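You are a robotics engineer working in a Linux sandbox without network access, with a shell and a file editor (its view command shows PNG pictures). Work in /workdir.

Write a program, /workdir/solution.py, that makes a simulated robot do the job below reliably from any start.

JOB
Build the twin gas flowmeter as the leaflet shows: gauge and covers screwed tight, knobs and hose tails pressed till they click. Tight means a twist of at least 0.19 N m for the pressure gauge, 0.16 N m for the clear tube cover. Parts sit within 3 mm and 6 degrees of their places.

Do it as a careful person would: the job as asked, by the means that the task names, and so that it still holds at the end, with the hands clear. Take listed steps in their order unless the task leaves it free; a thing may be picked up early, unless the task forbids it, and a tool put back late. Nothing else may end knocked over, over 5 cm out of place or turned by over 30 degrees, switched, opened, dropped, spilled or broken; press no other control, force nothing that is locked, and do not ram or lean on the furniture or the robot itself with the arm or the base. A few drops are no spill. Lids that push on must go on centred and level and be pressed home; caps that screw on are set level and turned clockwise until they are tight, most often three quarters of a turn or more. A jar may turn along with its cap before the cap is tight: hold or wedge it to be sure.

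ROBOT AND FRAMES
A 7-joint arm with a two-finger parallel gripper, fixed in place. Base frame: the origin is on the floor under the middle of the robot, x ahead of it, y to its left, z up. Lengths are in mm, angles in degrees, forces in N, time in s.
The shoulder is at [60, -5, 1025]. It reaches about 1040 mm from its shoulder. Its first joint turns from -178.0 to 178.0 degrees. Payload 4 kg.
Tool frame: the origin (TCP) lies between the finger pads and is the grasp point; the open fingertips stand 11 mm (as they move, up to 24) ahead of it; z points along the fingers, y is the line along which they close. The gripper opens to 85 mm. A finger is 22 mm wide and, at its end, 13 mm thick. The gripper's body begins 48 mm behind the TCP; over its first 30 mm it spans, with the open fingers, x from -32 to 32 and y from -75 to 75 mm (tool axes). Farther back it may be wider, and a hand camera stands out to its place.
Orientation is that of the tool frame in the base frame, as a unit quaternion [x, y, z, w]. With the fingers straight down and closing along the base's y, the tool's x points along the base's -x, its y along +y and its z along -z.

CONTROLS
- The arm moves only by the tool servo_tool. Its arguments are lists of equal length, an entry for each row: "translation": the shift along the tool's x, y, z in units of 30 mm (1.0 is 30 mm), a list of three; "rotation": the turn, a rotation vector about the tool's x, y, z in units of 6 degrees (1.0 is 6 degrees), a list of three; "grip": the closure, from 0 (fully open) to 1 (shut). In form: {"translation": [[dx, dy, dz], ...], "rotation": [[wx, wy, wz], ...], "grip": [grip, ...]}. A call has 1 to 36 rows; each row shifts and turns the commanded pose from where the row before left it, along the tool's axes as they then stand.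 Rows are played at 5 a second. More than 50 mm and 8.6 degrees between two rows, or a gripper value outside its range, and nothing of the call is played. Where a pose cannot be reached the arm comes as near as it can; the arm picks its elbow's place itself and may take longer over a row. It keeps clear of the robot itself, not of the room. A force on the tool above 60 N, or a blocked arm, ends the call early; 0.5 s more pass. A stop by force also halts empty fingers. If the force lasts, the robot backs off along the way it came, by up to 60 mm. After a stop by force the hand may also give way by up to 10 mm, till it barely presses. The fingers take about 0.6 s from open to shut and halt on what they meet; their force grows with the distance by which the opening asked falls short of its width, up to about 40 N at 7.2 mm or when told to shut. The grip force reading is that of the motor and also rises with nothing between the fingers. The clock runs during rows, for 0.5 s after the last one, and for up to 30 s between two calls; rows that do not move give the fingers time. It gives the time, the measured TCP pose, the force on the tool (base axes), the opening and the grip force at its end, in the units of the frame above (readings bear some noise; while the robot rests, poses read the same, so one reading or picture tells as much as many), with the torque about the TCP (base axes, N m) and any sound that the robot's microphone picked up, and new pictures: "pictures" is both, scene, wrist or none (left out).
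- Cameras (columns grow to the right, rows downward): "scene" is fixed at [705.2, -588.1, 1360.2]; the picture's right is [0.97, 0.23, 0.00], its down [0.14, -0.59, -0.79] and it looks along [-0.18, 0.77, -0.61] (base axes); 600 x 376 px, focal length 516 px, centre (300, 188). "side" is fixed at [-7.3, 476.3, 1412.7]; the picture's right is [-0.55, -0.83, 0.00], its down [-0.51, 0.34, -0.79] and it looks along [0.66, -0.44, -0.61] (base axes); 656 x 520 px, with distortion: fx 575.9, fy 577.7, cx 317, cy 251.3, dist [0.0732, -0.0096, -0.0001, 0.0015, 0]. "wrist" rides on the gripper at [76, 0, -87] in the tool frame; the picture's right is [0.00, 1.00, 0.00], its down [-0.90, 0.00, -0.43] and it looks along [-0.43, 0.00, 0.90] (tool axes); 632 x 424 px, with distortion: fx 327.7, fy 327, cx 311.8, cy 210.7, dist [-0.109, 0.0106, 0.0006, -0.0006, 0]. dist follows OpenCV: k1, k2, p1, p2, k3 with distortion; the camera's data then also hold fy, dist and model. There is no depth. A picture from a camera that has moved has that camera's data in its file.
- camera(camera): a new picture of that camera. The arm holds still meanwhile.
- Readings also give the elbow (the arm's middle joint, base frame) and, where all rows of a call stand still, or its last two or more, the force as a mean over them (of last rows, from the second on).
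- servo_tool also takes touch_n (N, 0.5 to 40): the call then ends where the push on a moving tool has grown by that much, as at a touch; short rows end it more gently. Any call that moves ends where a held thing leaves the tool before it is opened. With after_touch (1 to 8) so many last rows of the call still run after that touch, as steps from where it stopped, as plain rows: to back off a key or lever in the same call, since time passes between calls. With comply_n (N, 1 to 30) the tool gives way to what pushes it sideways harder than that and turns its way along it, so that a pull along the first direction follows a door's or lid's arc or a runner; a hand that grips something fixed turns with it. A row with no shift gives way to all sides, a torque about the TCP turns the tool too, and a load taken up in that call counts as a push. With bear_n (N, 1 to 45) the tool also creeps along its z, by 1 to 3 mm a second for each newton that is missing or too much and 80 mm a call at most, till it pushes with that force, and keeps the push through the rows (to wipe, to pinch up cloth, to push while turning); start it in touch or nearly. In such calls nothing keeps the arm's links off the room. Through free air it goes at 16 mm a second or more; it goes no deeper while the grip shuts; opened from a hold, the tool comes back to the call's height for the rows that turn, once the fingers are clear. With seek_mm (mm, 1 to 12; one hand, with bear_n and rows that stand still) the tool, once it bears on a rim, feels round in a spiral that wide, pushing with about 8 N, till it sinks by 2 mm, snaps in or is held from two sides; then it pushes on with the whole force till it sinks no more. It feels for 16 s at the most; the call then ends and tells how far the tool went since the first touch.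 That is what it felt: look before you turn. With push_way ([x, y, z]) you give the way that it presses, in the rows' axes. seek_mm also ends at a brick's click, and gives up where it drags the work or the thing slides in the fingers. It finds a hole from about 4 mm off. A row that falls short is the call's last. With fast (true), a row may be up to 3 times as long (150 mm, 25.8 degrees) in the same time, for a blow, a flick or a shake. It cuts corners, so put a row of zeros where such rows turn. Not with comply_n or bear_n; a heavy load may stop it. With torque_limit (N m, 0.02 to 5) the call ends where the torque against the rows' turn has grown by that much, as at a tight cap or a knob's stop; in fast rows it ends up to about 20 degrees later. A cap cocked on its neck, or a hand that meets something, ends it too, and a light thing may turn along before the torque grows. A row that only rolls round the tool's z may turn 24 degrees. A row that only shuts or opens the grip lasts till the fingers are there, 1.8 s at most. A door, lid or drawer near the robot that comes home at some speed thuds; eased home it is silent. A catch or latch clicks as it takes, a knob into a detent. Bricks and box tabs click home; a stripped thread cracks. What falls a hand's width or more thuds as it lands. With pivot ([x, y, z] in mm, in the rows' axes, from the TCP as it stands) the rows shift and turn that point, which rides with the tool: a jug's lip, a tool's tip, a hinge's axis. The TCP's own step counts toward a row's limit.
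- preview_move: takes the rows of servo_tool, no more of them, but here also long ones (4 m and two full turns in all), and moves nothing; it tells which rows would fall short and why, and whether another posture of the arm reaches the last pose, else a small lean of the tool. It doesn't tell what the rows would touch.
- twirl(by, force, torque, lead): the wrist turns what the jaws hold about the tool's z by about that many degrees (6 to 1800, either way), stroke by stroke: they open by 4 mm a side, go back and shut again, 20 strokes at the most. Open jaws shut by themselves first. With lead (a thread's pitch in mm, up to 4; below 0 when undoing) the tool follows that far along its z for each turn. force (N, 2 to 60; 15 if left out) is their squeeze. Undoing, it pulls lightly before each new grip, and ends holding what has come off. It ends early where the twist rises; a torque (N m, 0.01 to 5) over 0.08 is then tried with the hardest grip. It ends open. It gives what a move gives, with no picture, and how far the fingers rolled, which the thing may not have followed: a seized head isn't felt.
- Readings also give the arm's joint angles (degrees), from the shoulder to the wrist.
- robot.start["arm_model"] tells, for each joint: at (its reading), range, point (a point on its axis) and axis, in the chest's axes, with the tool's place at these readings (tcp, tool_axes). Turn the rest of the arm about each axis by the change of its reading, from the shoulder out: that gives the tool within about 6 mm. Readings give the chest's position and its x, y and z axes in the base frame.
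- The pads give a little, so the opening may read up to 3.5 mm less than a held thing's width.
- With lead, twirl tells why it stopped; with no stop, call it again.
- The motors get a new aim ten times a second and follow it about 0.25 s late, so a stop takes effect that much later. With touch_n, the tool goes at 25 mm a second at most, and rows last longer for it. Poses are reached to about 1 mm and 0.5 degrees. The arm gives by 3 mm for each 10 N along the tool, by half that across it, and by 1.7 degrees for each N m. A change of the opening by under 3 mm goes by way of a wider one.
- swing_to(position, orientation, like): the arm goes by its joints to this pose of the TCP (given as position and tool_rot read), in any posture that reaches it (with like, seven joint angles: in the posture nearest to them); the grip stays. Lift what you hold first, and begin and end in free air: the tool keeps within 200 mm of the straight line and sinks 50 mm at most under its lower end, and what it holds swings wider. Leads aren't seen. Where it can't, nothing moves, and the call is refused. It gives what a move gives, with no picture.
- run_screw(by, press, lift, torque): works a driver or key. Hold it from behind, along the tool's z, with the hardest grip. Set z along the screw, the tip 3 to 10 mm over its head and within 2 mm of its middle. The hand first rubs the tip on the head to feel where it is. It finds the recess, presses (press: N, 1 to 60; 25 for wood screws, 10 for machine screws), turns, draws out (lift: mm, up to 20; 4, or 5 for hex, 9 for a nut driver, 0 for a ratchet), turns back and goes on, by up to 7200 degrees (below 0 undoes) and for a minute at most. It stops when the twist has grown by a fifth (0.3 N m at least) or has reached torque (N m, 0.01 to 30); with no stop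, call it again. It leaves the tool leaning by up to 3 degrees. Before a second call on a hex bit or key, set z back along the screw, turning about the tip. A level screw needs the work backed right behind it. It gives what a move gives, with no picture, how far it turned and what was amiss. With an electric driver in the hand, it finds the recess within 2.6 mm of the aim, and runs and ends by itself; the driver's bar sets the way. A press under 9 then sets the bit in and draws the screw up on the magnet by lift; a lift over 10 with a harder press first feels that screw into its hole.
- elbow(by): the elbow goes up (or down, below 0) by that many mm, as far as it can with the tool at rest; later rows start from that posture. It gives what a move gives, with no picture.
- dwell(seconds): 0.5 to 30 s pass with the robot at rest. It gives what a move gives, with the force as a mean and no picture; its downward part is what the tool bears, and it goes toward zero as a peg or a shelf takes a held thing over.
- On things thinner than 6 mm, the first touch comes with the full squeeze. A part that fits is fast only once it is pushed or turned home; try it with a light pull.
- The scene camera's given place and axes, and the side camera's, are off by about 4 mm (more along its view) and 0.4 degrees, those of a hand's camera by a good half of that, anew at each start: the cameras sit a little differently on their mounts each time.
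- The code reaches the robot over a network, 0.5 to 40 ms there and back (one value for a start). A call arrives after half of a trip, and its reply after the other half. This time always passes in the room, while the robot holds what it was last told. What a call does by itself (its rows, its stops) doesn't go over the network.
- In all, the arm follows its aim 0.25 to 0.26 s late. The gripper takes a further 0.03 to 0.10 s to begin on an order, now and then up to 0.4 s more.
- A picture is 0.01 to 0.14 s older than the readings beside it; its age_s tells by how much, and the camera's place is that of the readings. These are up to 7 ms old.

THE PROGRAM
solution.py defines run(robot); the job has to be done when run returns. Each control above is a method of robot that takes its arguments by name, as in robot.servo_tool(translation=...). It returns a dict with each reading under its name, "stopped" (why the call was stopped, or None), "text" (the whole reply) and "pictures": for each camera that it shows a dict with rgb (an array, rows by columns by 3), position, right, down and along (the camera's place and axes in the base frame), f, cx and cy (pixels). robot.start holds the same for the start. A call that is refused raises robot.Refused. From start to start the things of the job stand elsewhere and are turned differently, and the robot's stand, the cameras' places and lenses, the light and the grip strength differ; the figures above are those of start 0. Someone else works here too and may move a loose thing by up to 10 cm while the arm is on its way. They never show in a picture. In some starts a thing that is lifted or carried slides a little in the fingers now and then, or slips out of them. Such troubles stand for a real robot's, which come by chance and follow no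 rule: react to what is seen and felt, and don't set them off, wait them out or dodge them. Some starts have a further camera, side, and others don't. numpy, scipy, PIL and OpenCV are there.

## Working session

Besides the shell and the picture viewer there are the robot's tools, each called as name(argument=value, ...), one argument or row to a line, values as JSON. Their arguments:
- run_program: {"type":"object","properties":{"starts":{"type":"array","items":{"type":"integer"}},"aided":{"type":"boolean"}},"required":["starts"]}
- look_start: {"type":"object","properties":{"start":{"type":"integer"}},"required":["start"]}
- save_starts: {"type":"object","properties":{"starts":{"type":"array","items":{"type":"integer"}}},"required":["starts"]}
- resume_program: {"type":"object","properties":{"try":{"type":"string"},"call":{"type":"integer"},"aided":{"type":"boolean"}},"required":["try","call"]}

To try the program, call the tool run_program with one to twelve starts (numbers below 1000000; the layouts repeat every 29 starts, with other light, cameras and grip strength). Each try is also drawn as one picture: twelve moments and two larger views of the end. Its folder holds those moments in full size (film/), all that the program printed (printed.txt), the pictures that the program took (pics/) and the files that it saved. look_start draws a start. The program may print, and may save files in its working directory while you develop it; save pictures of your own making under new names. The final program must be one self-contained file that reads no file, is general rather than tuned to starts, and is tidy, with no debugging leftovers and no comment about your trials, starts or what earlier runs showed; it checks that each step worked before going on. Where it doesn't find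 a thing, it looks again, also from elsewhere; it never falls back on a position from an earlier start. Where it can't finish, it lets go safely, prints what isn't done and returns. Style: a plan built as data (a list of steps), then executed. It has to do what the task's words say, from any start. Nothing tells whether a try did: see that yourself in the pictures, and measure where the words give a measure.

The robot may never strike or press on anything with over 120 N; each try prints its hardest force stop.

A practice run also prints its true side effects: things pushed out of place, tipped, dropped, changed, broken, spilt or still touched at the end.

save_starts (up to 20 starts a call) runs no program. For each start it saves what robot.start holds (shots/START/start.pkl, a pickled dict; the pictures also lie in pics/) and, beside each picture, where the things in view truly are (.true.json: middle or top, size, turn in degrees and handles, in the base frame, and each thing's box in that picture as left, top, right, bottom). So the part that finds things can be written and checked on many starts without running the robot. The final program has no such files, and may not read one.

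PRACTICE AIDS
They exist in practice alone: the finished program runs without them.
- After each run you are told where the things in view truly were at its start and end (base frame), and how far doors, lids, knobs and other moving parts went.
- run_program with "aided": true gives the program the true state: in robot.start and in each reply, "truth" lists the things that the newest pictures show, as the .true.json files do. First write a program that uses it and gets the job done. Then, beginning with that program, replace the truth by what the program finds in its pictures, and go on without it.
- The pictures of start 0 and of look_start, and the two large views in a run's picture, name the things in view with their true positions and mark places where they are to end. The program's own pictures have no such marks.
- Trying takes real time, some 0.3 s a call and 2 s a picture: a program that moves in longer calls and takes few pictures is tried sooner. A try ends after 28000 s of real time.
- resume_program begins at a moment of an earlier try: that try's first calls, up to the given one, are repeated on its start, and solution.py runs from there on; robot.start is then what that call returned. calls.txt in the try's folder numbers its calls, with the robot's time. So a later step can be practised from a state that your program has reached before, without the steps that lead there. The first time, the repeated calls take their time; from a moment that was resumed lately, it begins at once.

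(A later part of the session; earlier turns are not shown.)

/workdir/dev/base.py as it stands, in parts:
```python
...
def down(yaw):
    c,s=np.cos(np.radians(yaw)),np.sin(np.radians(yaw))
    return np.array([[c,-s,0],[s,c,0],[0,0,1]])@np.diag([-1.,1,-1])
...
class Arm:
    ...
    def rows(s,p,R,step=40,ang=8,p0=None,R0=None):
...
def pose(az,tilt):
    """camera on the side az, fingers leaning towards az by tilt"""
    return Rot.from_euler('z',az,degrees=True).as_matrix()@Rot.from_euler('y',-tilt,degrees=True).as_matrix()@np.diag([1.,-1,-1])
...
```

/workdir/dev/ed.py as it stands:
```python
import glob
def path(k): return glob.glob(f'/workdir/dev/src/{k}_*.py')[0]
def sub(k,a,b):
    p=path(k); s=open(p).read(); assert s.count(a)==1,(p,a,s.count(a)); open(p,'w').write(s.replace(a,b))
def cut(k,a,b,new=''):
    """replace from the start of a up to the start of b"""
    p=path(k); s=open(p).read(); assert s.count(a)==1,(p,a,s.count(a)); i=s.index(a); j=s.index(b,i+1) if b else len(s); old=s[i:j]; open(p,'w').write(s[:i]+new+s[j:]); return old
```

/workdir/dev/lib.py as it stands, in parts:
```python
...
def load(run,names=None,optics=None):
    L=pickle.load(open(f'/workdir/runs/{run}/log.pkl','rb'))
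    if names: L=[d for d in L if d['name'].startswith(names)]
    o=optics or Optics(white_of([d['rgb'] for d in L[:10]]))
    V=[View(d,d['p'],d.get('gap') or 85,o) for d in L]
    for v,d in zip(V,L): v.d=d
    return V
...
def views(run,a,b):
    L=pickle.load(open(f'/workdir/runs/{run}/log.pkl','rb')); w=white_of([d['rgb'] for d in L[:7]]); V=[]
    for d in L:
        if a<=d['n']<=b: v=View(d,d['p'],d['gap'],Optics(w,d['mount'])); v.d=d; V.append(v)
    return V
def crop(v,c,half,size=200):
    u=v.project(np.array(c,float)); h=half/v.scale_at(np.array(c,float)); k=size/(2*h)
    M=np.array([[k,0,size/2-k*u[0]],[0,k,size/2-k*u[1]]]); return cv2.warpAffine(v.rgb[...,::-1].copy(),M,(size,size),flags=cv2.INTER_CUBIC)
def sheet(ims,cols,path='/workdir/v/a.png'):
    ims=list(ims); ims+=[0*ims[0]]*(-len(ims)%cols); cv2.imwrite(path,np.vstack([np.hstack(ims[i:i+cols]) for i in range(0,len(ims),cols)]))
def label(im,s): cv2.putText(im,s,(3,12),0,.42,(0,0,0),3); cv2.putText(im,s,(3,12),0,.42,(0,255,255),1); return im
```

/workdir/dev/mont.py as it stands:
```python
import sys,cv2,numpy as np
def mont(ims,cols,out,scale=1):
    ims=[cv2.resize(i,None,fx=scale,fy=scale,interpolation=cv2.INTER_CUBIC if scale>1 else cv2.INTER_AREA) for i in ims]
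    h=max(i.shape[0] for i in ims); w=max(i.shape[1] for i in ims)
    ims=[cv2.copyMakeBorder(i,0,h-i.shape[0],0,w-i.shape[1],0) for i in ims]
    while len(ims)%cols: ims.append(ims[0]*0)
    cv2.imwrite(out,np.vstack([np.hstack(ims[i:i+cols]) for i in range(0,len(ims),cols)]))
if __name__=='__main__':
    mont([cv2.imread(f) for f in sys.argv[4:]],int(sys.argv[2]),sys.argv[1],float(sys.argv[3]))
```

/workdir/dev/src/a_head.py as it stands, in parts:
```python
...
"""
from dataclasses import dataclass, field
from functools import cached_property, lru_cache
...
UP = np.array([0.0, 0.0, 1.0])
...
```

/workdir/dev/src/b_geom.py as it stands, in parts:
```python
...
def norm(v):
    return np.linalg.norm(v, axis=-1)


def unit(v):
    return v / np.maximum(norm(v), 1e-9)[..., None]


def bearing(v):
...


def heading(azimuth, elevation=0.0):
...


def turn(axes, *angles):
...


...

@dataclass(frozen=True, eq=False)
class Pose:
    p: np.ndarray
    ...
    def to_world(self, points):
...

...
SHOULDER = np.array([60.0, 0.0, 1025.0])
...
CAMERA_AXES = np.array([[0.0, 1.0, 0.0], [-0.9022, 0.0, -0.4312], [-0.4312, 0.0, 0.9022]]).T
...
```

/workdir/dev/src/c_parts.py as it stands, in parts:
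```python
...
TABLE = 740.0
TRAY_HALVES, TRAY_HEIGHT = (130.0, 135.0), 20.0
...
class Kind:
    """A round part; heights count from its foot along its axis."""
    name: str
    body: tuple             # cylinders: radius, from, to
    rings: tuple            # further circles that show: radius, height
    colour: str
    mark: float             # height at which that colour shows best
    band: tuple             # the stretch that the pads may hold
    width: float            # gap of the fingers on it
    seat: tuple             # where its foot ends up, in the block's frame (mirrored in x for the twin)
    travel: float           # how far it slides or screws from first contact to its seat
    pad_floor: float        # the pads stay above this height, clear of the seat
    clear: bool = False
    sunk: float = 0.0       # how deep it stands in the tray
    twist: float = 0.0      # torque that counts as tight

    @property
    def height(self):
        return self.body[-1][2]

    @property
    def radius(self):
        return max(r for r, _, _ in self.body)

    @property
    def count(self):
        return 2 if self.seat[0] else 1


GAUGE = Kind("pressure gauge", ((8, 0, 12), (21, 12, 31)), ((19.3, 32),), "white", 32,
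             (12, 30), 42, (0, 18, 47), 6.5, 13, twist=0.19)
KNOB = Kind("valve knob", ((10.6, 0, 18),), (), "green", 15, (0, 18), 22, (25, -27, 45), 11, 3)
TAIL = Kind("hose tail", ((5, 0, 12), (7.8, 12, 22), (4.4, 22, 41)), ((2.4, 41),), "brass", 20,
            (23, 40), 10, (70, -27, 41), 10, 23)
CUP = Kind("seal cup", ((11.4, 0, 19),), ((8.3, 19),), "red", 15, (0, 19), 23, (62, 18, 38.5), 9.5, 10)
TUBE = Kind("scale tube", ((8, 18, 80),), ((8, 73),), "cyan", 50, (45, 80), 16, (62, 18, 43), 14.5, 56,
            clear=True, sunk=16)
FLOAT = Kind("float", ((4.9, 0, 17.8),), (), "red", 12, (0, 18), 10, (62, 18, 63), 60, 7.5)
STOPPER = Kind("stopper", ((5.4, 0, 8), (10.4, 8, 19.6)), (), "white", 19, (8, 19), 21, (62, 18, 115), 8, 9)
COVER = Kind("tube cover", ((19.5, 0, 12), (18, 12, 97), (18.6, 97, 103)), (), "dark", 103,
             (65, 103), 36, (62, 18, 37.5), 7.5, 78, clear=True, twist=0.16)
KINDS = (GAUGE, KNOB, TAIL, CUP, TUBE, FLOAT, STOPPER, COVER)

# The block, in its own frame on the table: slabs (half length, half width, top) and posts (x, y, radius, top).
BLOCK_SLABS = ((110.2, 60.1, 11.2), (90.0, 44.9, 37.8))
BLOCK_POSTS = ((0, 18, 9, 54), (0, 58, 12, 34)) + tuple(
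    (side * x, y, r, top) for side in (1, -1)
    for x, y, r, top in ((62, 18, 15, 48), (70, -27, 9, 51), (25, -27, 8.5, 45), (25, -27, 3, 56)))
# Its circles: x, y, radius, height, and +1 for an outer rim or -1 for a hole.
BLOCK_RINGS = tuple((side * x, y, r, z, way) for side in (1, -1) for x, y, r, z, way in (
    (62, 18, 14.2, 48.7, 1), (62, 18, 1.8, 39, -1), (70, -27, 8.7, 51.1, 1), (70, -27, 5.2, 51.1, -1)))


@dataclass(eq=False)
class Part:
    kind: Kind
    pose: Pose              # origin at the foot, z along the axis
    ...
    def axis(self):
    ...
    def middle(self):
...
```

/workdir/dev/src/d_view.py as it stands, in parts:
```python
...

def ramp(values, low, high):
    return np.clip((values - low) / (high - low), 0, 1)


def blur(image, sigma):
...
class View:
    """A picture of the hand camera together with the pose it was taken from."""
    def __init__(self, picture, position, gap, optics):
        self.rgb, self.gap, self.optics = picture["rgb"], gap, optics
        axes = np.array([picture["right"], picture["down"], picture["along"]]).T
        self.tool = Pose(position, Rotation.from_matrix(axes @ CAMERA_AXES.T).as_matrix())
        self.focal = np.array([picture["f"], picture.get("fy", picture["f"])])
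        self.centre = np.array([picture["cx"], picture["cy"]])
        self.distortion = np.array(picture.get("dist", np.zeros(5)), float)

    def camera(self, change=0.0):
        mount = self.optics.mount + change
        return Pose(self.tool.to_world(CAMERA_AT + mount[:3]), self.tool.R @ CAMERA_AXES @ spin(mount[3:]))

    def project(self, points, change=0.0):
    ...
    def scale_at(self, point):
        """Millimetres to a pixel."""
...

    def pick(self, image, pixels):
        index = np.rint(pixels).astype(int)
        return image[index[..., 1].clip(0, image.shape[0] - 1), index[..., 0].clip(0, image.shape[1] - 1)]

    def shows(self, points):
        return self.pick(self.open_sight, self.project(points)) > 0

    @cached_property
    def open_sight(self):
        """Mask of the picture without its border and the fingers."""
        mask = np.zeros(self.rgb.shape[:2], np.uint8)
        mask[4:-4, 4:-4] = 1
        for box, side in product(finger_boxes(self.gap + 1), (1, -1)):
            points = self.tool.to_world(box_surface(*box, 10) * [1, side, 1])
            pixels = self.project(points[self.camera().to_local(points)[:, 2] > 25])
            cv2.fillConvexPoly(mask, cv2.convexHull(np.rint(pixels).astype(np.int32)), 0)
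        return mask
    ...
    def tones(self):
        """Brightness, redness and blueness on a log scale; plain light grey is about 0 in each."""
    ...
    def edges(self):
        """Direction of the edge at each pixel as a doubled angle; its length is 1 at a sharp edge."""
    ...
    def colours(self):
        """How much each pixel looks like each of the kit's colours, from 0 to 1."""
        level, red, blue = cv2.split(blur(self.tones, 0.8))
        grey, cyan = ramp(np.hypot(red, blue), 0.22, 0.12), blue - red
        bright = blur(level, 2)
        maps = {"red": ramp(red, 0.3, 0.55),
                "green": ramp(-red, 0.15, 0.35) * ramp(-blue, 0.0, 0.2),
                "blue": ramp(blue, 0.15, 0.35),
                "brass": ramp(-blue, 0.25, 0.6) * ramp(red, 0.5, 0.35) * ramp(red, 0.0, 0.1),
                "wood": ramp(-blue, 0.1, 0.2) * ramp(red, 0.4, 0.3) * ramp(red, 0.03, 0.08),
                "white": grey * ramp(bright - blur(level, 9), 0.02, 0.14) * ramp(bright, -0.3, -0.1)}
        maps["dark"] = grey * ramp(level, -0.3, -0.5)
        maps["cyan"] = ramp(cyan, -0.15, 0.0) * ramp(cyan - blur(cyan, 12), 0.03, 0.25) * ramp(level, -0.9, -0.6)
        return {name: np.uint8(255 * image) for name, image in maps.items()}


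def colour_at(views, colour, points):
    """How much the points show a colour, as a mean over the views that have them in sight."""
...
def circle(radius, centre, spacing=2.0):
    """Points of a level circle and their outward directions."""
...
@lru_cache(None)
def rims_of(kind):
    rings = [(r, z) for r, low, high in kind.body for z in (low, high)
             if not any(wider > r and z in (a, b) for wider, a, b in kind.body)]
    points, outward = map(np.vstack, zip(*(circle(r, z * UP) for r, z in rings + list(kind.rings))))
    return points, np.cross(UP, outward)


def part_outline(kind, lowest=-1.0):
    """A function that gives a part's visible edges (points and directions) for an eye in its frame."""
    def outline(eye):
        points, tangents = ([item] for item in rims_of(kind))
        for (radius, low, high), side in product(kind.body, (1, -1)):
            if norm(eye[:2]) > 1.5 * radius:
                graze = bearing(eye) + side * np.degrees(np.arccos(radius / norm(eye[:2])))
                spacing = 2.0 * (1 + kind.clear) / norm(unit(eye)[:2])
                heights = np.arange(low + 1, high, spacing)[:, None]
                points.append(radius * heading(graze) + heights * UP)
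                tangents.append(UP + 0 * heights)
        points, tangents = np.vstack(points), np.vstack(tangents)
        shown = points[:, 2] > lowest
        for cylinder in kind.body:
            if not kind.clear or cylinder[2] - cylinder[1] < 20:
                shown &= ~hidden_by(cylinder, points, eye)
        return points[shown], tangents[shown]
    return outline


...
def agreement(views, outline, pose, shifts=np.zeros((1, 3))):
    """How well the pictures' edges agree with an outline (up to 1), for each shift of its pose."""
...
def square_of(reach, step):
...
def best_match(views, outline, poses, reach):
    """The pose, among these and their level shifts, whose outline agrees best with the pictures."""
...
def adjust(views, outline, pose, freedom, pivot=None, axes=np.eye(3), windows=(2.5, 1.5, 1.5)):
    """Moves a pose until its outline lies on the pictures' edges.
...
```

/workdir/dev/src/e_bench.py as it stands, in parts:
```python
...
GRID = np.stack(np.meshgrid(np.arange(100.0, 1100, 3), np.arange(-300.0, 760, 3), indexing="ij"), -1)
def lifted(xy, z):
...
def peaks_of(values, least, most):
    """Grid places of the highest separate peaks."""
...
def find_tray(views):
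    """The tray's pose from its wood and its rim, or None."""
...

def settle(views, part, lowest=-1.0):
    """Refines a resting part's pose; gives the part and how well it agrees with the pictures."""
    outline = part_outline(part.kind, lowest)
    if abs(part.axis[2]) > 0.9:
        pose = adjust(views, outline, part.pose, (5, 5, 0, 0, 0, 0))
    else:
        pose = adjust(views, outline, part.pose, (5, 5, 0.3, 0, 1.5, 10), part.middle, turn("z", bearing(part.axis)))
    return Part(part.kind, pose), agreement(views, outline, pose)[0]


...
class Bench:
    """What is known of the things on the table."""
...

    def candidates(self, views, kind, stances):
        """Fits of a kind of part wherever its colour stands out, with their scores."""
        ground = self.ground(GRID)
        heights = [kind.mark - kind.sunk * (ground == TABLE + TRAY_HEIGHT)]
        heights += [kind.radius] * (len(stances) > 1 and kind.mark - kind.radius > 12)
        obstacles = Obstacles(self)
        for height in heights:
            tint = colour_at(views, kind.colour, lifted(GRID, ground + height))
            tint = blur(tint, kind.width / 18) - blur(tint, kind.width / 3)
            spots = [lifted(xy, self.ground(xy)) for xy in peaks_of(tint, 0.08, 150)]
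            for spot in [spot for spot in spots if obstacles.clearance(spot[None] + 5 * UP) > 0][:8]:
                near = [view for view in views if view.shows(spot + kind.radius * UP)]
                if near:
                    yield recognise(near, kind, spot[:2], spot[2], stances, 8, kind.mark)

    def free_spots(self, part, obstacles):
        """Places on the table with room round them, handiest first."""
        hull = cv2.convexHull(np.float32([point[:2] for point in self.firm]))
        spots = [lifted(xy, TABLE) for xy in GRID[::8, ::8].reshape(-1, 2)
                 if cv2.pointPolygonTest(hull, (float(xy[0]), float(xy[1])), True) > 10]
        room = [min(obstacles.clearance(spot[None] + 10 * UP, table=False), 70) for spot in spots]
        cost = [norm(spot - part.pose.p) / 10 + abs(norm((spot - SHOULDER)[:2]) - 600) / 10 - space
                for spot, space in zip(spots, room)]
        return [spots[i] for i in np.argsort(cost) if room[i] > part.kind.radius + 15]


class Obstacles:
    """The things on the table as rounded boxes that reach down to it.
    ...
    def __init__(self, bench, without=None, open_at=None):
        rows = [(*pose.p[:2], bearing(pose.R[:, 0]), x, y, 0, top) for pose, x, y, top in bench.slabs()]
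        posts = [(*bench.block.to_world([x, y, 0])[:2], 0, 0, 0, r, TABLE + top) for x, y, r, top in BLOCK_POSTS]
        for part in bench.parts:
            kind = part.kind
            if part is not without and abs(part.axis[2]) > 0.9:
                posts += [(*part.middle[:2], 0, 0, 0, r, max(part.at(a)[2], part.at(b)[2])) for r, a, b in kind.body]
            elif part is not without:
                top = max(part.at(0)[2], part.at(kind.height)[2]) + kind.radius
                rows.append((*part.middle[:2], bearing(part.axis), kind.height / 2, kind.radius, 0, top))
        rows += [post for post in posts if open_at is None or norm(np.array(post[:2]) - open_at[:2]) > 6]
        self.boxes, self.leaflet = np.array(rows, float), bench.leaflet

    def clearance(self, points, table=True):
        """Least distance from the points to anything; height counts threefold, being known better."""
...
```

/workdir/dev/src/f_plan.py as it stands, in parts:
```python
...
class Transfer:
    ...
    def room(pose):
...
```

View /workdir/runs/014_start3/film.png

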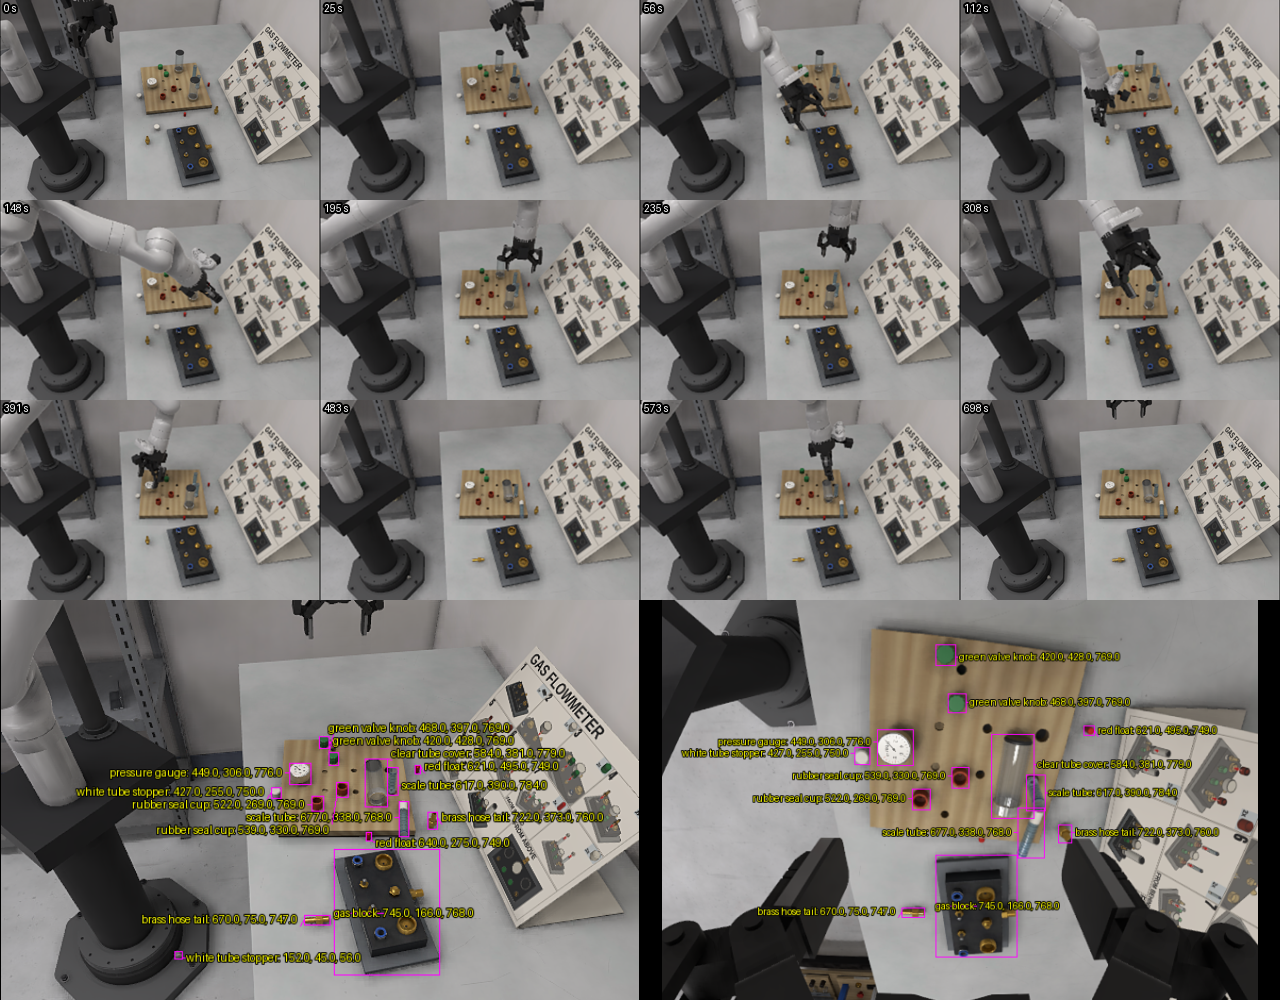

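```bash
cd /workdir; dev/lg 014_start3 . 420| awk '{n=substr($2,2)+0} n>=40 && n<=115' | grep -v -e ' part ' | sed 's/\[\[\[0. 0. 1.\]\].*=>/=>/' | cut -c1-330; python - <<'E'
import sys; sys.path.insert(0,'/workdir/dev')
from lib import *
for v in views('014_start3',44,80): print(v.d['n'],v.tool.p.round(),'az%.0f t%.0f'%(bearing(v.tool.R[:,1])+90,np.degrees(np.arcsin(v.tool.R[2,0]))),[p[0][-4:] for p in v.d['parts'] if p[0][-4:] in('tube','over')],[t['centre'] for t in v.d['truth'] if 'scale' in t['name']])
E
```

```text
 81 #44 views_of_block =>  (1s)
 81 #44 calibrate  mount [-3.55 0.94 2.07 -0.49 -0.21 -0.23] err [0.03 -0.12] (3s)
 81 #44 add_parts  => [<stopper [586. 175.1 740.] err [1. 0.1 -0.2] tilt 0> <stopper [429.7 259.2 740.] err [0.7 -0.8 -0.2] tilt 0> <hose tail [722. 373.3 740.] err [0. 0.3 0.5] tilt 0> <float [619.7 494.3 740.] err [-1.3 -0.7 -0.1] tilt 0> <scale tube [596.9 438.3 744.] err [-0.1 -0.7 0.] tilt 0> <scale tube [551.5 483.4 744.] 
 81 #44 add_parts  => [<stopper [586. 175.1 740.] err [1. 0.1 -0.2] tilt 0> <stopper [429.7 259.2 740.] err [0.7 -0.8 -0.2] tilt 0> <hose tail [722. 373.3 740.] err [0. 0.3 0.5] tilt 0> <hose tail [722. 373.2 740.] err [0. 0.2 0.5] tilt 0> <float [619.7 494.3 740.] err [-1.3 -0.7 -0.1] tilt 0> <scale t
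 113 #46 . elbow tcp [555.2 165.5 813.4] az19 F [-0.3, 1.5, -0.9] Tz -0.01 gap 85.1 q [-21 25 34 -21] 
 123 #50 . elbow tcp [531.2 197.1 788.9] az-22 F [0.4, 0.0, -0.6] Tz -0.01 gap 85.1 q [16 87 24 -149] 
 124 #52 study <stopper [586. 175.5 740.] err [1. 0.5 -0.2] tilt 0> => True (1s)
 132 #55 . elbow tcp [412.5 246.7 818.2] az35 F [-0.2, 0.1, 0.7] Tz 0.0 gap 85.1 q [-21 19 40 -17] 
 137 #60 study <stopper [429.9 260. 740.] err [0.9 -0. -0.2] tilt 0> => True (1s)
 151 #67 . elbow tcp [702.1 317.3 896.8] az69 F [-0.4, -0.1, -0.6] Tz 0.02 gap 85.1 q [-19 -29 39 76] 
 153 #69 study <hose tail [721.7 373.1 740.] err [-0.3 0.1 0.5] tilt 0> => True (1s)
 172 #76 . swing tcp [578.6 454. 1069.9] az161 F [-0.2, -0.4, -1.0] Tz -0.03 gap 85.0 q [1 17 98 116] 
 176 #79 study <float [621.5 495.1 740.] err [0.5 0.1 -0.1] tilt 0> => True (1s)
 193 #87 study <scale tube [591.7 444.6 744.] err [13.7 -0.4 0.] tilt 0> => False (1s)
 202 #90 . elbow tcp [554.7 439.3 876.7] az-1 F [0.3, -0.1, 0.3] Tz 0.01 gap 85.0 q [24 -5 49 -43] 
 210 #96 study <scale tube [600.5 430.7 744.] err [22.5 -14.3 0.] tilt 0> => False (1s)
 224 #105 study <scale tube [558.3 485.6 744.] err [-19.7 40.6 0.] tilt 0> => False (1s)
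 231 #109 tcp [534.5 476.1 852.4] az25 F [-0.6, 0.9, 0.5] Tz -0.02 gap 85.3 q [5 -4 76 -18] thud, thud, thud 
 236 #114 study <scale tube [551.6 487.2 744.] err [-26.4 42.2 0.] tilt 0> => False (1s)
44 [743. 152. 882.] az-87 t-10 ['over', 'over'] [[551.0, 484.0, 784.0], [597.0, 439.0, 784.0]]
48 [557. 165. 814.] az18 t10 ['over', 'over'] [[551.0, 484.0, 784.0], [597.0, 439.0, 784.0]]
52 [530. 196. 789.] az-22 t40 ['over', 'over'] [[551.0, 484.0, 784.0], [597.0, 439.0, 784.0]]
57 [414. 249. 818.] az35 t0 ['over', 'over'] [[551.0, 484.0, 784.0], [597.0, 439.0, 784.0]]
60 [446. 257. 819.] az-5 t-30 ['over', 'over'] [[551.0, 484.0, 784.0], [597.0, 439.0, 784.0]]
64 [689. 356. 841.] az29 t15 ['over', 'over'] [[551.0, 484.0, 784.0], [597.0, 439.0, 784.0]]
69 [702. 319. 798.] az69 t40 ['over', 'over'] [[551.0, 484.0, 784.0], [597.0, 439.0, 784.0]]
73 [594. 484. 832.] az21 t11 ['over', 'over'] [[551.0, 484.0, 784.0], [598.0, 439.0, 784.0]]
79 [616. 496. 820.] az162 t-20 ['over', 'over'] [[578.0, 445.0, 784.0], [618.0, 394.0, 784.0]]
```

```bash
cd /workdir; cat > /tmp/fall.py <<'E'
import sys,re; sys.path.insert(0,'/workdir/dev')
from lib import *
def fallen(runs=(1,2,3,10,11)):
    for s in runs:
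        run='014_start%d'%s; V=views(run,0,9999); F=[]
        for l in open(f'/workdir/runs/{run}/log.txt'):
            m=re.search(r'FELL (.*) \[(.*)\] tilt (\d+) yaw (\S+)',l)
            if m:
                c=np.array(m[2].split(),float)
                if c[2]>700: F.append(([k for k in KINDS if k.name==m[1]][0],c,int(m[3]),float(m[4])))
        for i,(k,c,t,y) in enumerate(F):
            vs=[v for v in V if v.d['name'].startswith('/fallen%d'%i)]
            if vs and any(norm(c-x['centre'])<3 for x in vs[0].d['truth']): yield s,k,c,t,y,vs,V
if __name__=='__main__':
    ims=[]
    for s,k,c,t,y,vs,V in fallen():
        if t>20 and k is not TAIL or k is TUBE and c[2]>790 or (k is TAIL and c[2]>750):
            for v in (vs+vs+vs)[:3]: ims.append(label(crop(v,c,max(k.height*.65,20),140),'%d %s t%d'%(s,k.name[-5:],t)))
    sheet(ims,9)
E
python /tmp/fall.py
```

```text
(no output)
```

View /workdir/v/a.png

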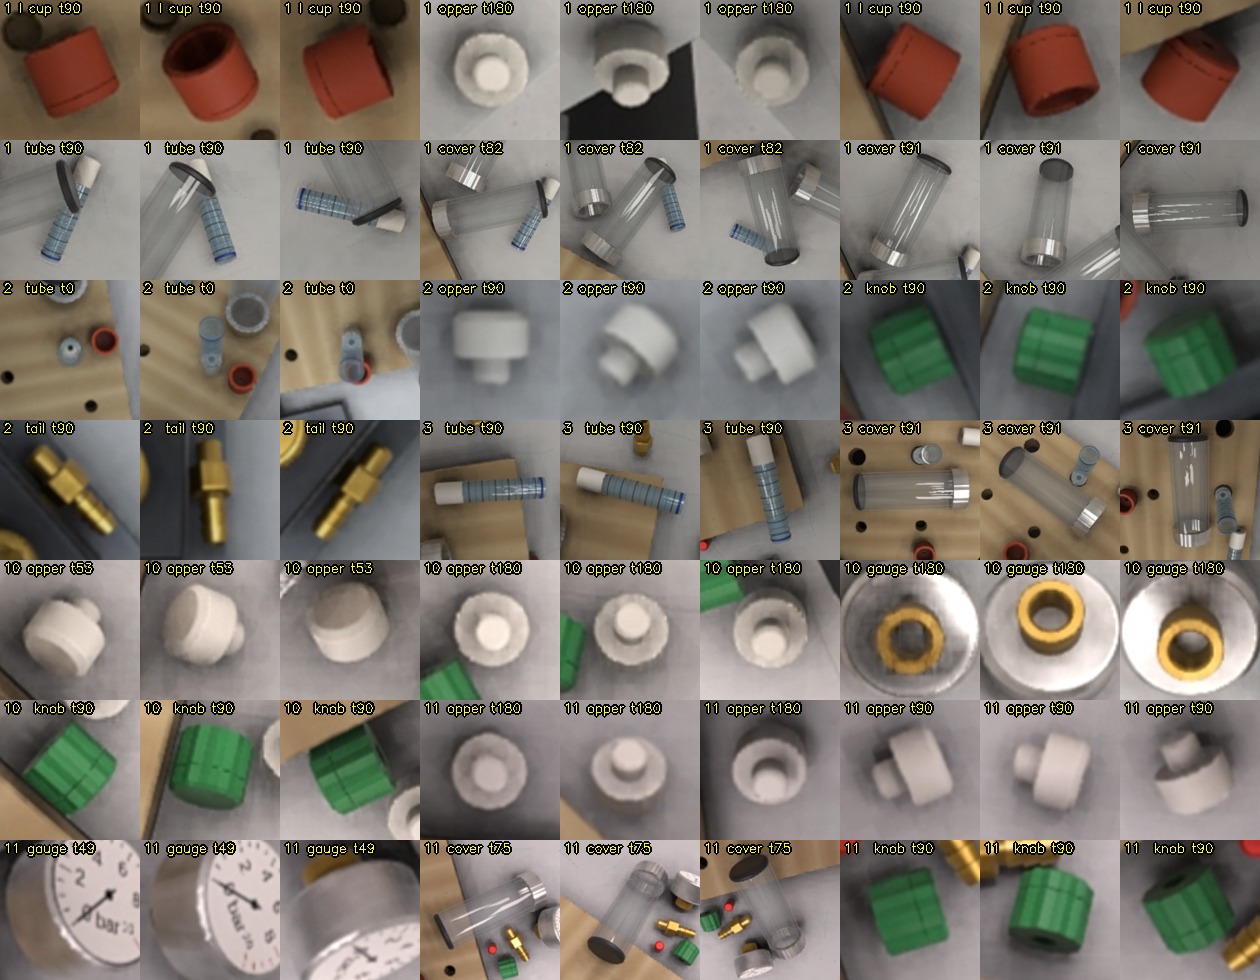

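```bash
cd /workdir; cp -r dev/src dev/src_v1; python - <<'E'
import sys; sys.path.insert(0,'dev')
from ed import *
cut('c','    clear: bool = False','    @property\n    def height','''    slants: tuple           # angles from upright at which it may lie when it has fallen
    clear: bool = False
    hollow: tuple = ()      # radius and height of an opening that tells its ends apart
    sunk: float = 0.0       # how deep it stands in its hole in the tray
    twist: float = 0.0      # torque that counts as tight
    clicks: bool = False

''')
cut('c','GAUGE = Kind(','KINDS = ','''GAUGE = Kind("pressure gauge", ((8, 0, 12), (21, 12, 31)), ((19.3, 32),), "white", 32,
             (12, 30), 42, (0, 18, 47), 6.5, 13, (49, 90, 180), twist=0.19)
KNOB = Kind("valve knob", ((10.6, 0, 18),), (), "green", 15,
            (0, 18), 22, (25, -27, 45), 11, 3, (90, 180), hollow=(3.5, 0), clicks=True)
TAIL = Kind("hose tail", ((5, 0, 12), (7.8, 12, 22), (4.4, 22, 41)), ((2.4, 41),), "brass", 20,
            (23, 40), 10, (70, -27, 41), 10, 23, (90,), clicks=True)
CUP = Kind("seal cup", ((11.4, 0, 19),), ((8.3, 19),), "red", 15,
           (0, 19), 23, (62, 18, 39), 9, 10, (90, 180), hollow=(8.3, 19))
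TUBE = Kind("scale tube", ((8, 0, 18), (8, 18, 80)), ((8, 73),), "cyan", 50,
            (45, 80), 16, (62, 18, 43), 14.5, 56, (75, 90), clear=True, sunk=16)
FLOAT = Kind("float", ((4.9, 0, 17.8),), (), "red", 12,
             (0, 18), 10, (62, 18, 63), 60, 7.5, (90,))
STOPPER = Kind("stopper", ((5.4, 0, 8), (10.4, 8, 19.6)), (), "white", 19,
               (8, 19), 21, (62, 18, 115), 8, 9, (53, 90, 180))
COVER = Kind("tube cover", ((19.5, 0, 12), (18, 12, 97), (18.6, 97, 103)), (), "dark", 101,
             (65, 103), 36, (62, 18, 39.3), 5.8, 78, (77, 90, 103), clear=True, twist=0.16)
''')
cut('c','    @property\n    def upright',None,'''    @property
    def upright(self):
        return self.axis[2] > 0.9

    @property
    def level(self):
        """Whether its axis is nearer to level than to upright or upside down."""
        return abs(self.axis[2]) <= 0.9

    @property
    def bottom(self):
        return self.pose.p[2] - lift_of(self.kind, self.axis)

    def at(self, height):
        return self.pose.p + height * self.axis

    def flipped(self):
        return Part(self.kind, Pose(self.at(self.kind.height), frame_along(-self.axis)))

    def carried(self, hand):
        """This part, posed in the tool frame, as it is in the room."""
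        return Part(self.kind, Pose(hand.to_world(self.pose.p), hand.R @ self.pose.R))


def slant_of(axis):
    return np.degrees(np.arccos(np.clip(axis[2], -1, 1)))


def frame_along(axis):
    return turn("ZY", bearing(axis), slant_of(axis))


def lift_of(kind, axis):
    """How high the middle of a part's foot is above the part's lowest point."""
    return max(r * norm(axis[:2]) - z * axis[2] for r, low, high in kind.body for z in (low, high))


def resting(kind, axis, xy, ground, height):
    """Pose of a part that rests on the ground with its axis at `height` over `xy`."""
    return Pose(np.array([*(xy - height * axis[:2]), ground + lift_of(kind, axis)]), frame_along(axis))

''')
sub('a','from dataclasses import','from copy import copy\nfrom dataclasses import')
sub('d','''    @cached_property
    def open_sight''','''    def halved(self):
        """The same view at half the size, in which a rough guess still meets its edges."""
        return View({"rgb": cv2.resize(self.rgb, None, fx=0.5, fy=0.5, interpolation=cv2.INTER_AREA),
                     **self.lens, **{key: self.lens[key] / 2 for key in ("f", "fy", "cx", "cy")}},
                    self.tool.p, self.gap, self.optics)

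    def compare(self, earlier):
        """Adds the map "new" of the edges that an earlier picture from the same place does not have."""
        before = cv2.dilate(abs(earlier.edges), np.ones((7, 7), np.uint8))
        self.colours["new"] = np.uint8(255 * ramp(blur(ramp(abs(self.edges) - before, 0.15, 0.5), 2), 0, 0.4))

    @cached_property
    def open_sight''')
sub('a','from copy import copy\n','')
cut('d','        self.rgb, self.gap, self.optics = picture','    def camera','''        self.rgb, self.gap, self.optics = picture["rgb"], gap, optics
        self.lens = {"fy": picture["f"], "dist": np.zeros(5), **{key: picture[key] for key in LENS if key in picture}}
        axes = np.array([picture["right"], picture["down"], picture["along"]]).T
        self.tool = Pose(position, Rotation.from_matrix(axes @ CAMERA_AXES.T).as_matrix())
        self.focal, self.centre = np.array([self.lens[key] for key in LENS[:4]], float).reshape(2, 2)
        self.distortion = np.array(self.lens["dist"], float)

''')
sub('d','for key in ("f", "fy", "cx", "cy")}}','for key in LENS[:4]}}')
sub('d','def ramp(','LENS = ("f", "fy", "cx", "cy", "dist", "right", "down", "along")\n\n\ndef ramp(')
sub('d','''        maps["dark"] =''','''        maps["new"] = np.zeros_like(level)
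        maps["dark"] =''')
cut('d','def rims_of','def part_outline','''def rims_of(kind):
    rings = {(r, z) for r, low, high in kind.body for z in (low, high)
             if not any(wider > r and z in (a, b) for wider, a, b in kind.body)}
    points, outward = map(np.vstack, zip(*(circle(r, z * UP) for r, z in sorted(rings) + list(kind.rings))))
    return points, np.cross(UP, outward)


''')
cut('e','def settle(','@dataclass\nclass Bench','''def outline_of(part):
    """A part's outline without what is sunk in the tray."""
    return part_outline(part.kind, part.kind.sunk + 1 if part.upright and part.bottom < TABLE + 10
                        and part.bottom > TABLE + 2 else -1)


def settle(views, part, loose=False):
    """Refines a part's pose: as it rests on the level, or `loose` to lean on something."""
    lie = (6, 0, 10) if loose else (0.3, 0, 1.5)
    freedom = (5, 5, *lie, 10) if part.level else (5, 5, 0, 0, 0, 0)
    return Part(part.kind, adjust(views, outline_of(part), part.pose, freedom, part.middle,
                                  turn("z", bearing(part.axis)), (4, 2.5, 1.5, 1.5)[not loose:]))


def colour_of(views, part):
    """How much a part shows its own colour where it is thought to be."""
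    kind = part.kind
    if kind is GAUGE and not part.upright:
        return 0.22
    heights = (kind.mark,) if kind.height > 30 else (3, kind.mark)
    return max(colour_at(views, kind.colour, part.pose.to_world(circle(kind.width * share, z * UP)[0])).mean()
               for z in heights for share in (0.15, 0.35))


def sense_of(views, part):
    """Evidence, from -1 to 1, that a part with like ends is the way round that it is thought to be."""
    kind, votes = part.kind, 0.0
    if kind is TUBE and part.level:
        foot, top = (colour_at(views, kind.colour, part.pose.to_world(circle(4, z * UP)[0])).mean() for z in (9, 70))
        votes = 2 * (top - foot)
    for view, (way, z) in product(views if kind.hollow else (), ((-1, 0), (1, kind.height))):
        facing = way * unit(view.camera().p - part.at(z)) @ part.axis
        inside, outside = (view.pick(view.tones[..., 0], view.project(part.pose.to_world(circle(r, z * UP)[0])))
                           for r in (0.6 * kind.hollow[0], (kind.hollow[0] + kind.radius) / 2))
        darker = ramp(np.median(outside) - np.median(inside), 0.02, 0.16)
        votes += ramp(facing, 0.2, 0.5) * (2 * darker - 1) * (1 if z == kind.hollow[1] else -1)
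    return np.clip(votes, -1, 1)


def merit(views, part):
    """How well the pictures bear out a part's outline and colour, up to about 1."""
    fit = agreement(views, outline_of(part), part.pose)[0] * ramp(colour_of(views, part), 0.0, 0.25)
    return fit * (1 + 0.2 * sense_of(views, part)) - 0.04 * (not part.upright)


''')
cut('e','    def candidates(','    def free_spots','''    def stances(self, kind, xy, height, fallen):
        """The ways in which a part may rest with its axis at `height` over `xy`, each as a list of poses."""
        reach = kind.height / 2 + 5 if fallen else 3
        grounds = np.unique(self.ground(xy + square_of(reach, reach / 2)[:, :2]))
        step = 15 if kind.height < 60 else 6
        for ground in grounds:
            for sunk in {0, kind.sunk * (ground == TABLE + TRAY_HEIGHT)}:
                yield [resting(kind, UP, xy, ground - sunk, height)]
            for slant in kind.slants if fallen else ():
                azimuths = [0] if slant == 180 else np.arange(0, 180 if slant == 90 and kind is FLOAT else 360, step)
                yield [resting(kind, heading(azimuth + bearing(xy - SHOULDER[:2]) + 90, 90 - slant), xy, ground, height)
                       for azimuth in azimuths]

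    def recognise(self, views, kind, xy, height, reach, fallen):
        """Fits of a part that has its axis at `height` over about `xy`, with their merits, best first."""
        rough = [view.halved() if view.scale_at(lifted(xy, TABLE)) < kind.height / 50 else view for view in views]
        fits = []
        for poses in self.stances(kind, xy, height, fallen):
            outline = outline_of(Part(kind, poses[0]))
            part = Part(kind, best_match(rough, outline, poses, reach)[0])
            ways = (part, part.flipped()) if part.level and (kind.hollow or kind is TUBE) else (part,)
            fits += [settle(views, settle(rough, way, kind.height > 60)) for way in ways]
        return sorted(((part, merit(views, part)) for part in fits), key=lambda fit: -fit[1])

    def spots(self, views, colour, heights, size, most):
        """Places clear of the known things at which a colour stands out at `heights` over the ground."""
        tint = colour_at(views, colour, lifted(GRID, self.ground(GRID) + heights))
        tint, obstacles = blur(tint, size / 18) - blur(tint, size / 3), Obstacles(self)
        spots = (lifted(xy, self.ground(xy)) for xy in peaks_of(tint * self.nearness, 0.08, 150))
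        return [spot for spot in spots if obstacles.clearance(spot[None] + 5 * UP) > 0][:most]

    @property
    def nearness(self):
        """For the grid: 1 round the block and the tray, less far from them."""
        return 1 - 0.6 * ramp(3 * ndimage.distance_transform_edt(self.ground(GRID) == TABLE), 150, 300)

    def candidates(self, views, kind, fallen):
        """Fits of a kind of part wherever its colour, or something new, stands out; with their merits."""
        standing = kind.mark - kind.sunk * (self.ground(GRID) == TABLE + TRAY_HEIGHT)
        clues = [(spot, kind.mark, 8) for spot in self.spots(views, kind.colour, standing, kind.width, 8)]
        if fallen:
            size = max(kind.height, kind.width)
            colour = kind.colour if kind.colour not in ("white", "dark") else "new"
            clues = clues[:6 * (size < 30)] + [(spot, kind.height / 2, 6 + size / 5) for clue in {colour, "new"}
                                               for spot in self.spots(views, clue, kind.radius, 1.3 * size, 3)]
        for spot, height, reach in clues:
            near = [view for view in views if view.shows(spot + kind.radius * UP)]
            if near:
                yield self.recognise(near, kind, spot[:2], height, reach, fallen)[0]

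''')
sub('e','''            if part is not without and abs(part.axis[2]) > 0.9:''','''            if part is not without and not part.level:''')
cut('e','                top = max(part.at(0)[2]','        rows += [post','''                half = kind.height / 2 * norm(part.axis[:2]) + kind.radius * abs(part.axis[2])
                rows.append((*part.middle[:2], bearing(part.axis), half, kind.radius, 0,
                             part.pose.p[2] + lift_of(kind, -part.axis)))
''')
E
cat > /tmp/t7.py <<'E'
from fall import *
def bench_load(run):
    b=pickle.load(open(f'/workdir/runs/{run}/bench.pkl','rb')); K={k.name:k for k in KINDS}; tr=b['tray']
    if tr and not isinstance(tr[0],np.ndarray): tr=tr[0] if tr[1][0]<tr[1][1] else (tr[0][0],tr[0][1]@turn('z',90))
    return Bench(Pose(*b['block']),tr and Pose(*tr),b['leaflet'] and (Pose(*b['leaflet'][0]),b['leaflet'][1]),[Part(K[n],Pose(p,R),s) for n,p,R,s in b['parts']],b['firm'])
def study(b,vs,k,xy):
    fits=b.recognise(vs,k,xy,k.height/2,8+k.height/10,True)
    free=[settle(vs,p,True) for p,_ in fits[:3] if p.level]
    return fits,[(p,merit(vs,p)) for p in free]
if __name__=='__main__':
  rng=np.random.default_rng(0); R=[]
  for s,k,c,t,y,vs,V in fallen():
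    b=bench_load('014_start%d'%s); t0=time.time()
    if s==3: b.tray=find_tray([v for v in V if v.d['name'].startswith('/after')])
    fits,free=study(b,vs[:2],k,c[:2]+rng.uniform(-4,4,2))
    f=lambda p,m:'%3.0f/%4.0f %.2f s%+.1f e%.1f'%(slant_of(p.axis),bearing(p.axis),m,sense_of(vs[:2],p),norm(p.middle-c))
    oth=[x for x in fits if x[0].axis@fits[0][0].axis<.9][:1]
    print('%2d %s t%3d'%(s,k.name[-5:],t),'|',f(*fits[0]),'|',*[f(*x) for x in oth],'| free',*[f(*x) for x in sorted(free,key=lambda x:-x[1])[:1]],'%.0fs'%(time.time()-t0),flush=True)
    R.append((s,k.name,c,max(fits[:1]+[(p,m-.06) for p,m in free],key=lambda x:x[1])[0].pose))
  pickle.dump([(s,n,c,P.p,P.R) for s,n,c,P in R],open('/tmp/fallen.pkl','wb'))
E
cd /tmp; python t7.py
```

```text
 1 l cup t 90 |  91/  60 0.88 s+1.0 e0.2 |  89/-118 0.57 s-1.0 e0.1 | free  91/  60 0.83 s+1.0 e1.0 1s
 1 opper t180 | 180/  95 0.62 s+0.0 e0.5 |   0/   0 0.33 s+0.0 e1.5 | free  48/   4 0.28 s+0.0 e2.2 1s
 1 l cup t 90 |  89/-101 0.84 s+0.3 e0.5 |  90/  80 0.76 s-0.3 e0.5 | free  89/-102 0.81 s+0.3 e1.3 1s
 1  tube t 90 |  92/ 172 0.37 s+0.6 e3.0 |  90/  -8 0.07 s-0.6 e1.3 | free  93/ 172 0.37 s+0.6 e3.4 2s
 1 gauge t  0 |   0/   0 0.79 s+0.0 e0.5 |  48/  28 0.33 s+0.0 e4.7 | free  48/  29 0.32 s+0.0 e4.7 2s
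 1 cover t 82 |  80/ -59 0.38 s+0.0 e1.2 | 101/ 120 0.26 s+0.0 e6.3 | free  80/ -59 0.38 s+0.0 e1.0 7s
 1  tail t 90 |  90/ -10 0.54 s+0.0 e0.8 |   0/   0 0.06 s+0.0 e13.7 | free  88/ -11 0.54 s+0.0 e1.9 1s
 1 cover t 91 |  89/  -8 0.35 s+0.0 e1.1 |   0/   0 0.00 s+0.0 e39.7 | free  89/  -8 0.34 s+0.0 e1.2 4s
 2 l cup t  0 |   0/   0 0.96 s+1.0 e1.0 | 180/ 117 0.62 s-1.0 e1.0 | free 1s
 2  tube t  0 |   0/   0 0.63 s+0.0 e0.7 |  88/  39 0.08 s+0.0 e41.6 | free 3s
 2 opper t  0 |   0/   0 0.69 s+0.0 e1.0 |  53/  46 0.28 s+0.0 e2.8 | free  42/  45 0.36 s+0.0 e2.4 2s
 2 opper t 90 |  87/  47 0.47 s+0.0 e1.1 |  53/-127 0.28 s+0.0 e3.8 | free  87/  48 0.48 s+0.0 e2.1 1s
 2 gauge t  0 |   0/   0 0.71 s+0.0 e0.7 |  48/ 111 0.27 s+0.0 e4.6 | free  48/ 110 0.28 s+0.0 e5.1 2s
 2  knob t 90 |  88/ 140 0.73 s+0.0 e0.6 |  92/ -40 0.73 s+0.0 e0.6 | free  92/ -40 0.73 s+0.0 e0.7 1s
 2  knob t  0 |   0/   0 0.80 s+1.0 e0.8 | 180/ 119 0.52 s-1.0 e0.7 | free  91/-127 0.21 s+0.1 e0.1 1s
 2  tail t 90 |  90/-127 0.45 s+0.0 e1.9 |  90/  53 0.16 s+0.0 e24.8 | free  90/-127 0.45 s+0.0 e1.4 1s
 3 l cup t  0 |   0/   0 1.03 s+1.0 e0.8 | 180/ 121 0.68 s-1.0 e0.7 | free  91/ -32 0.34 s+0.0 e3.3 3s
 3  tube t 90 |  90/ -58 0.51 s+0.4 e0.1 |  90/ 122 0.38 s-0.3 e0.1 | free  90/ -58 0.52 s+0.4 e0.2 5s
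 3 l cup t  0 |   0/   0 1.01 s+1.0 e0.8 | 180/ 125 0.67 s-1.0 e0.7 | free  92/ -68 0.34 s+0.0 e1.7 1s
 3  tube t  6 |   0/   0 0.31 s+0.0 e5.2 |  90/ 128 0.11 s+0.0 e29.3 | free 4s
 3 float t  0 |   0/   0 0.73 s+0.0 e0.4 |  90/-142 0.28 s+0.0 e20.3 | free  86/-143 0.25 s+0.0 e18.3 1s
 3 gauge t  0 |   0/   0 0.76 s+0.0 e0.7 |  50/  35 0.31 s+0.0 e4.8 | free  49/  36 0.33 s+0.0 e4.7 2s
 3  knob t  0 |   0/   0 0.87 s+1.0 e0.1 | 180/ 140 0.55 s-1.0 e0.2 | free  89/-159 0.27 s+0.4 e0.9 2s
 3  tail t 90 |  90/-138 0.48 s+0.0 e0.9 |   0/   0 0.14 s+0.0 e13.7 | free  93/-138 0.47 s+0.0 e0.7 1s
 3 cover t 91 |  89/ 128 0.44 s+0.0 e0.7 |   0/   0 0.00 s+0.0 e20.6 | free  89/ 128 0.44 s+0.0 e1.3 8s
 3  knob t  0 |   0/   0 0.82 s+1.0 e0.3 | 180/ 134 0.54 s-1.0 e0.3 | free  91/  44 0.32 s+1.0 e0.9 2s
10 l cup t  0 |   0/   0 1.05 s+1.0 e0.6 | 180/ 119 0.67 s-1.0 e0.6 | free  91/ -46 0.35 s+0.0 e1.7 1s
10 opper t 53 |  54/ 144 0.30 s+0.0 e1.7 |   0/   0 0.25 s+0.0 e3.5 | free  59/ 145 0.48 s+0.0 e0.8 1s
10 l cup t  0 |   0/   0 0.95 s+1.0 e0.9 | 180/ 134 0.59 s-1.0 e0.8 | free  90/ 129 0.37 s+0.0 e2.0 1s
10 opper t180 | 180/ 110 0.63 s+0.0 e0.3 |   0/   0 0.58 s+0.0 e0.9 | free  46/-104 0.24 s+0.0 e0.7 1s
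10 gauge t180 | 180/  99 0.46 s+0.0 e0.6 |   0/   0 0.28 s+0.0 e2.1 | free  49/ 164 0.21 s+0.0 e7.3 2s
10 cover t  0 |   0/   0 0.45 s+0.0 e1.0 | 110/-131 0.11 s+0.0 e42.2 | free 111/-131 0.11 s+0.0 e41.9 6s
10  knob t 90 |  93/-131 0.71 s+0.1 e1.1 |  88/  49 0.66 s-0.1 e1.1 | free  93/-131 0.70 s+0.1 e1.4 1s
10  tail t 90 |  89/  46 0.54 s+0.0 e0.8 |   0/   0 0.07 s+0.0 e13.9 | free  85/  45 0.54 s+0.0 e1.1 1s
11 l cup t  0 |   0/   0 0.90 s+1.0 e0.5 | 180/ 136 0.56 s-1.0 e0.5 | free  90/ 131 0.39 s+0.0 e3.7 1s
11 opper t180 | 180/ 141 0.67 s+0.0 e0.5 |   0/   0 0.60 s+0.0 e0.7 | free  63/ -88 0.35 s+0.0 e5.6 1s
11 l cup t  0 |   0/   0 0.46 s+0.8 e0.6 | 180/ 134 0.32 s-0.8 e0.6 | free  97/  31 0.24 s+0.6 e1.6 1s
11 opper t 90 |  89/ -46 0.56 s+0.0 e0.5 |   0/   0 0.27 s+0.0 e1.7 | free  93/ -46 0.57 s+0.0 e0.6 1s
11 gauge t 49 |  49/ -36 0.48 s+0.0 e0.7 |   0/   0 0.27 s+0.0 e4.4 | free  49/ -36 0.50 s+0.0 e1.3 2s
11  tail t 90 |  90/-118 0.50 s+0.0 e0.9 |   0/   0 0.09 s+0.0 e14.5 | free  89/-118 0.51 s+0.0 e0.8 1s
11 cover t 75 |  75/ 144 0.34 s+0.0 e1.2 |  99/ -37 0.06 s+0.0 e2.4 | free  75/ 144 0.34 s+0.0 e1.1 7s
11  knob t 90 |  90/ -45 0.79 s+0.3 e0.7 |  90/ 135 0.72 s-0.3 e0.7 | free  90/ -45 0.79 s+0.3 e0.8 1s
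```

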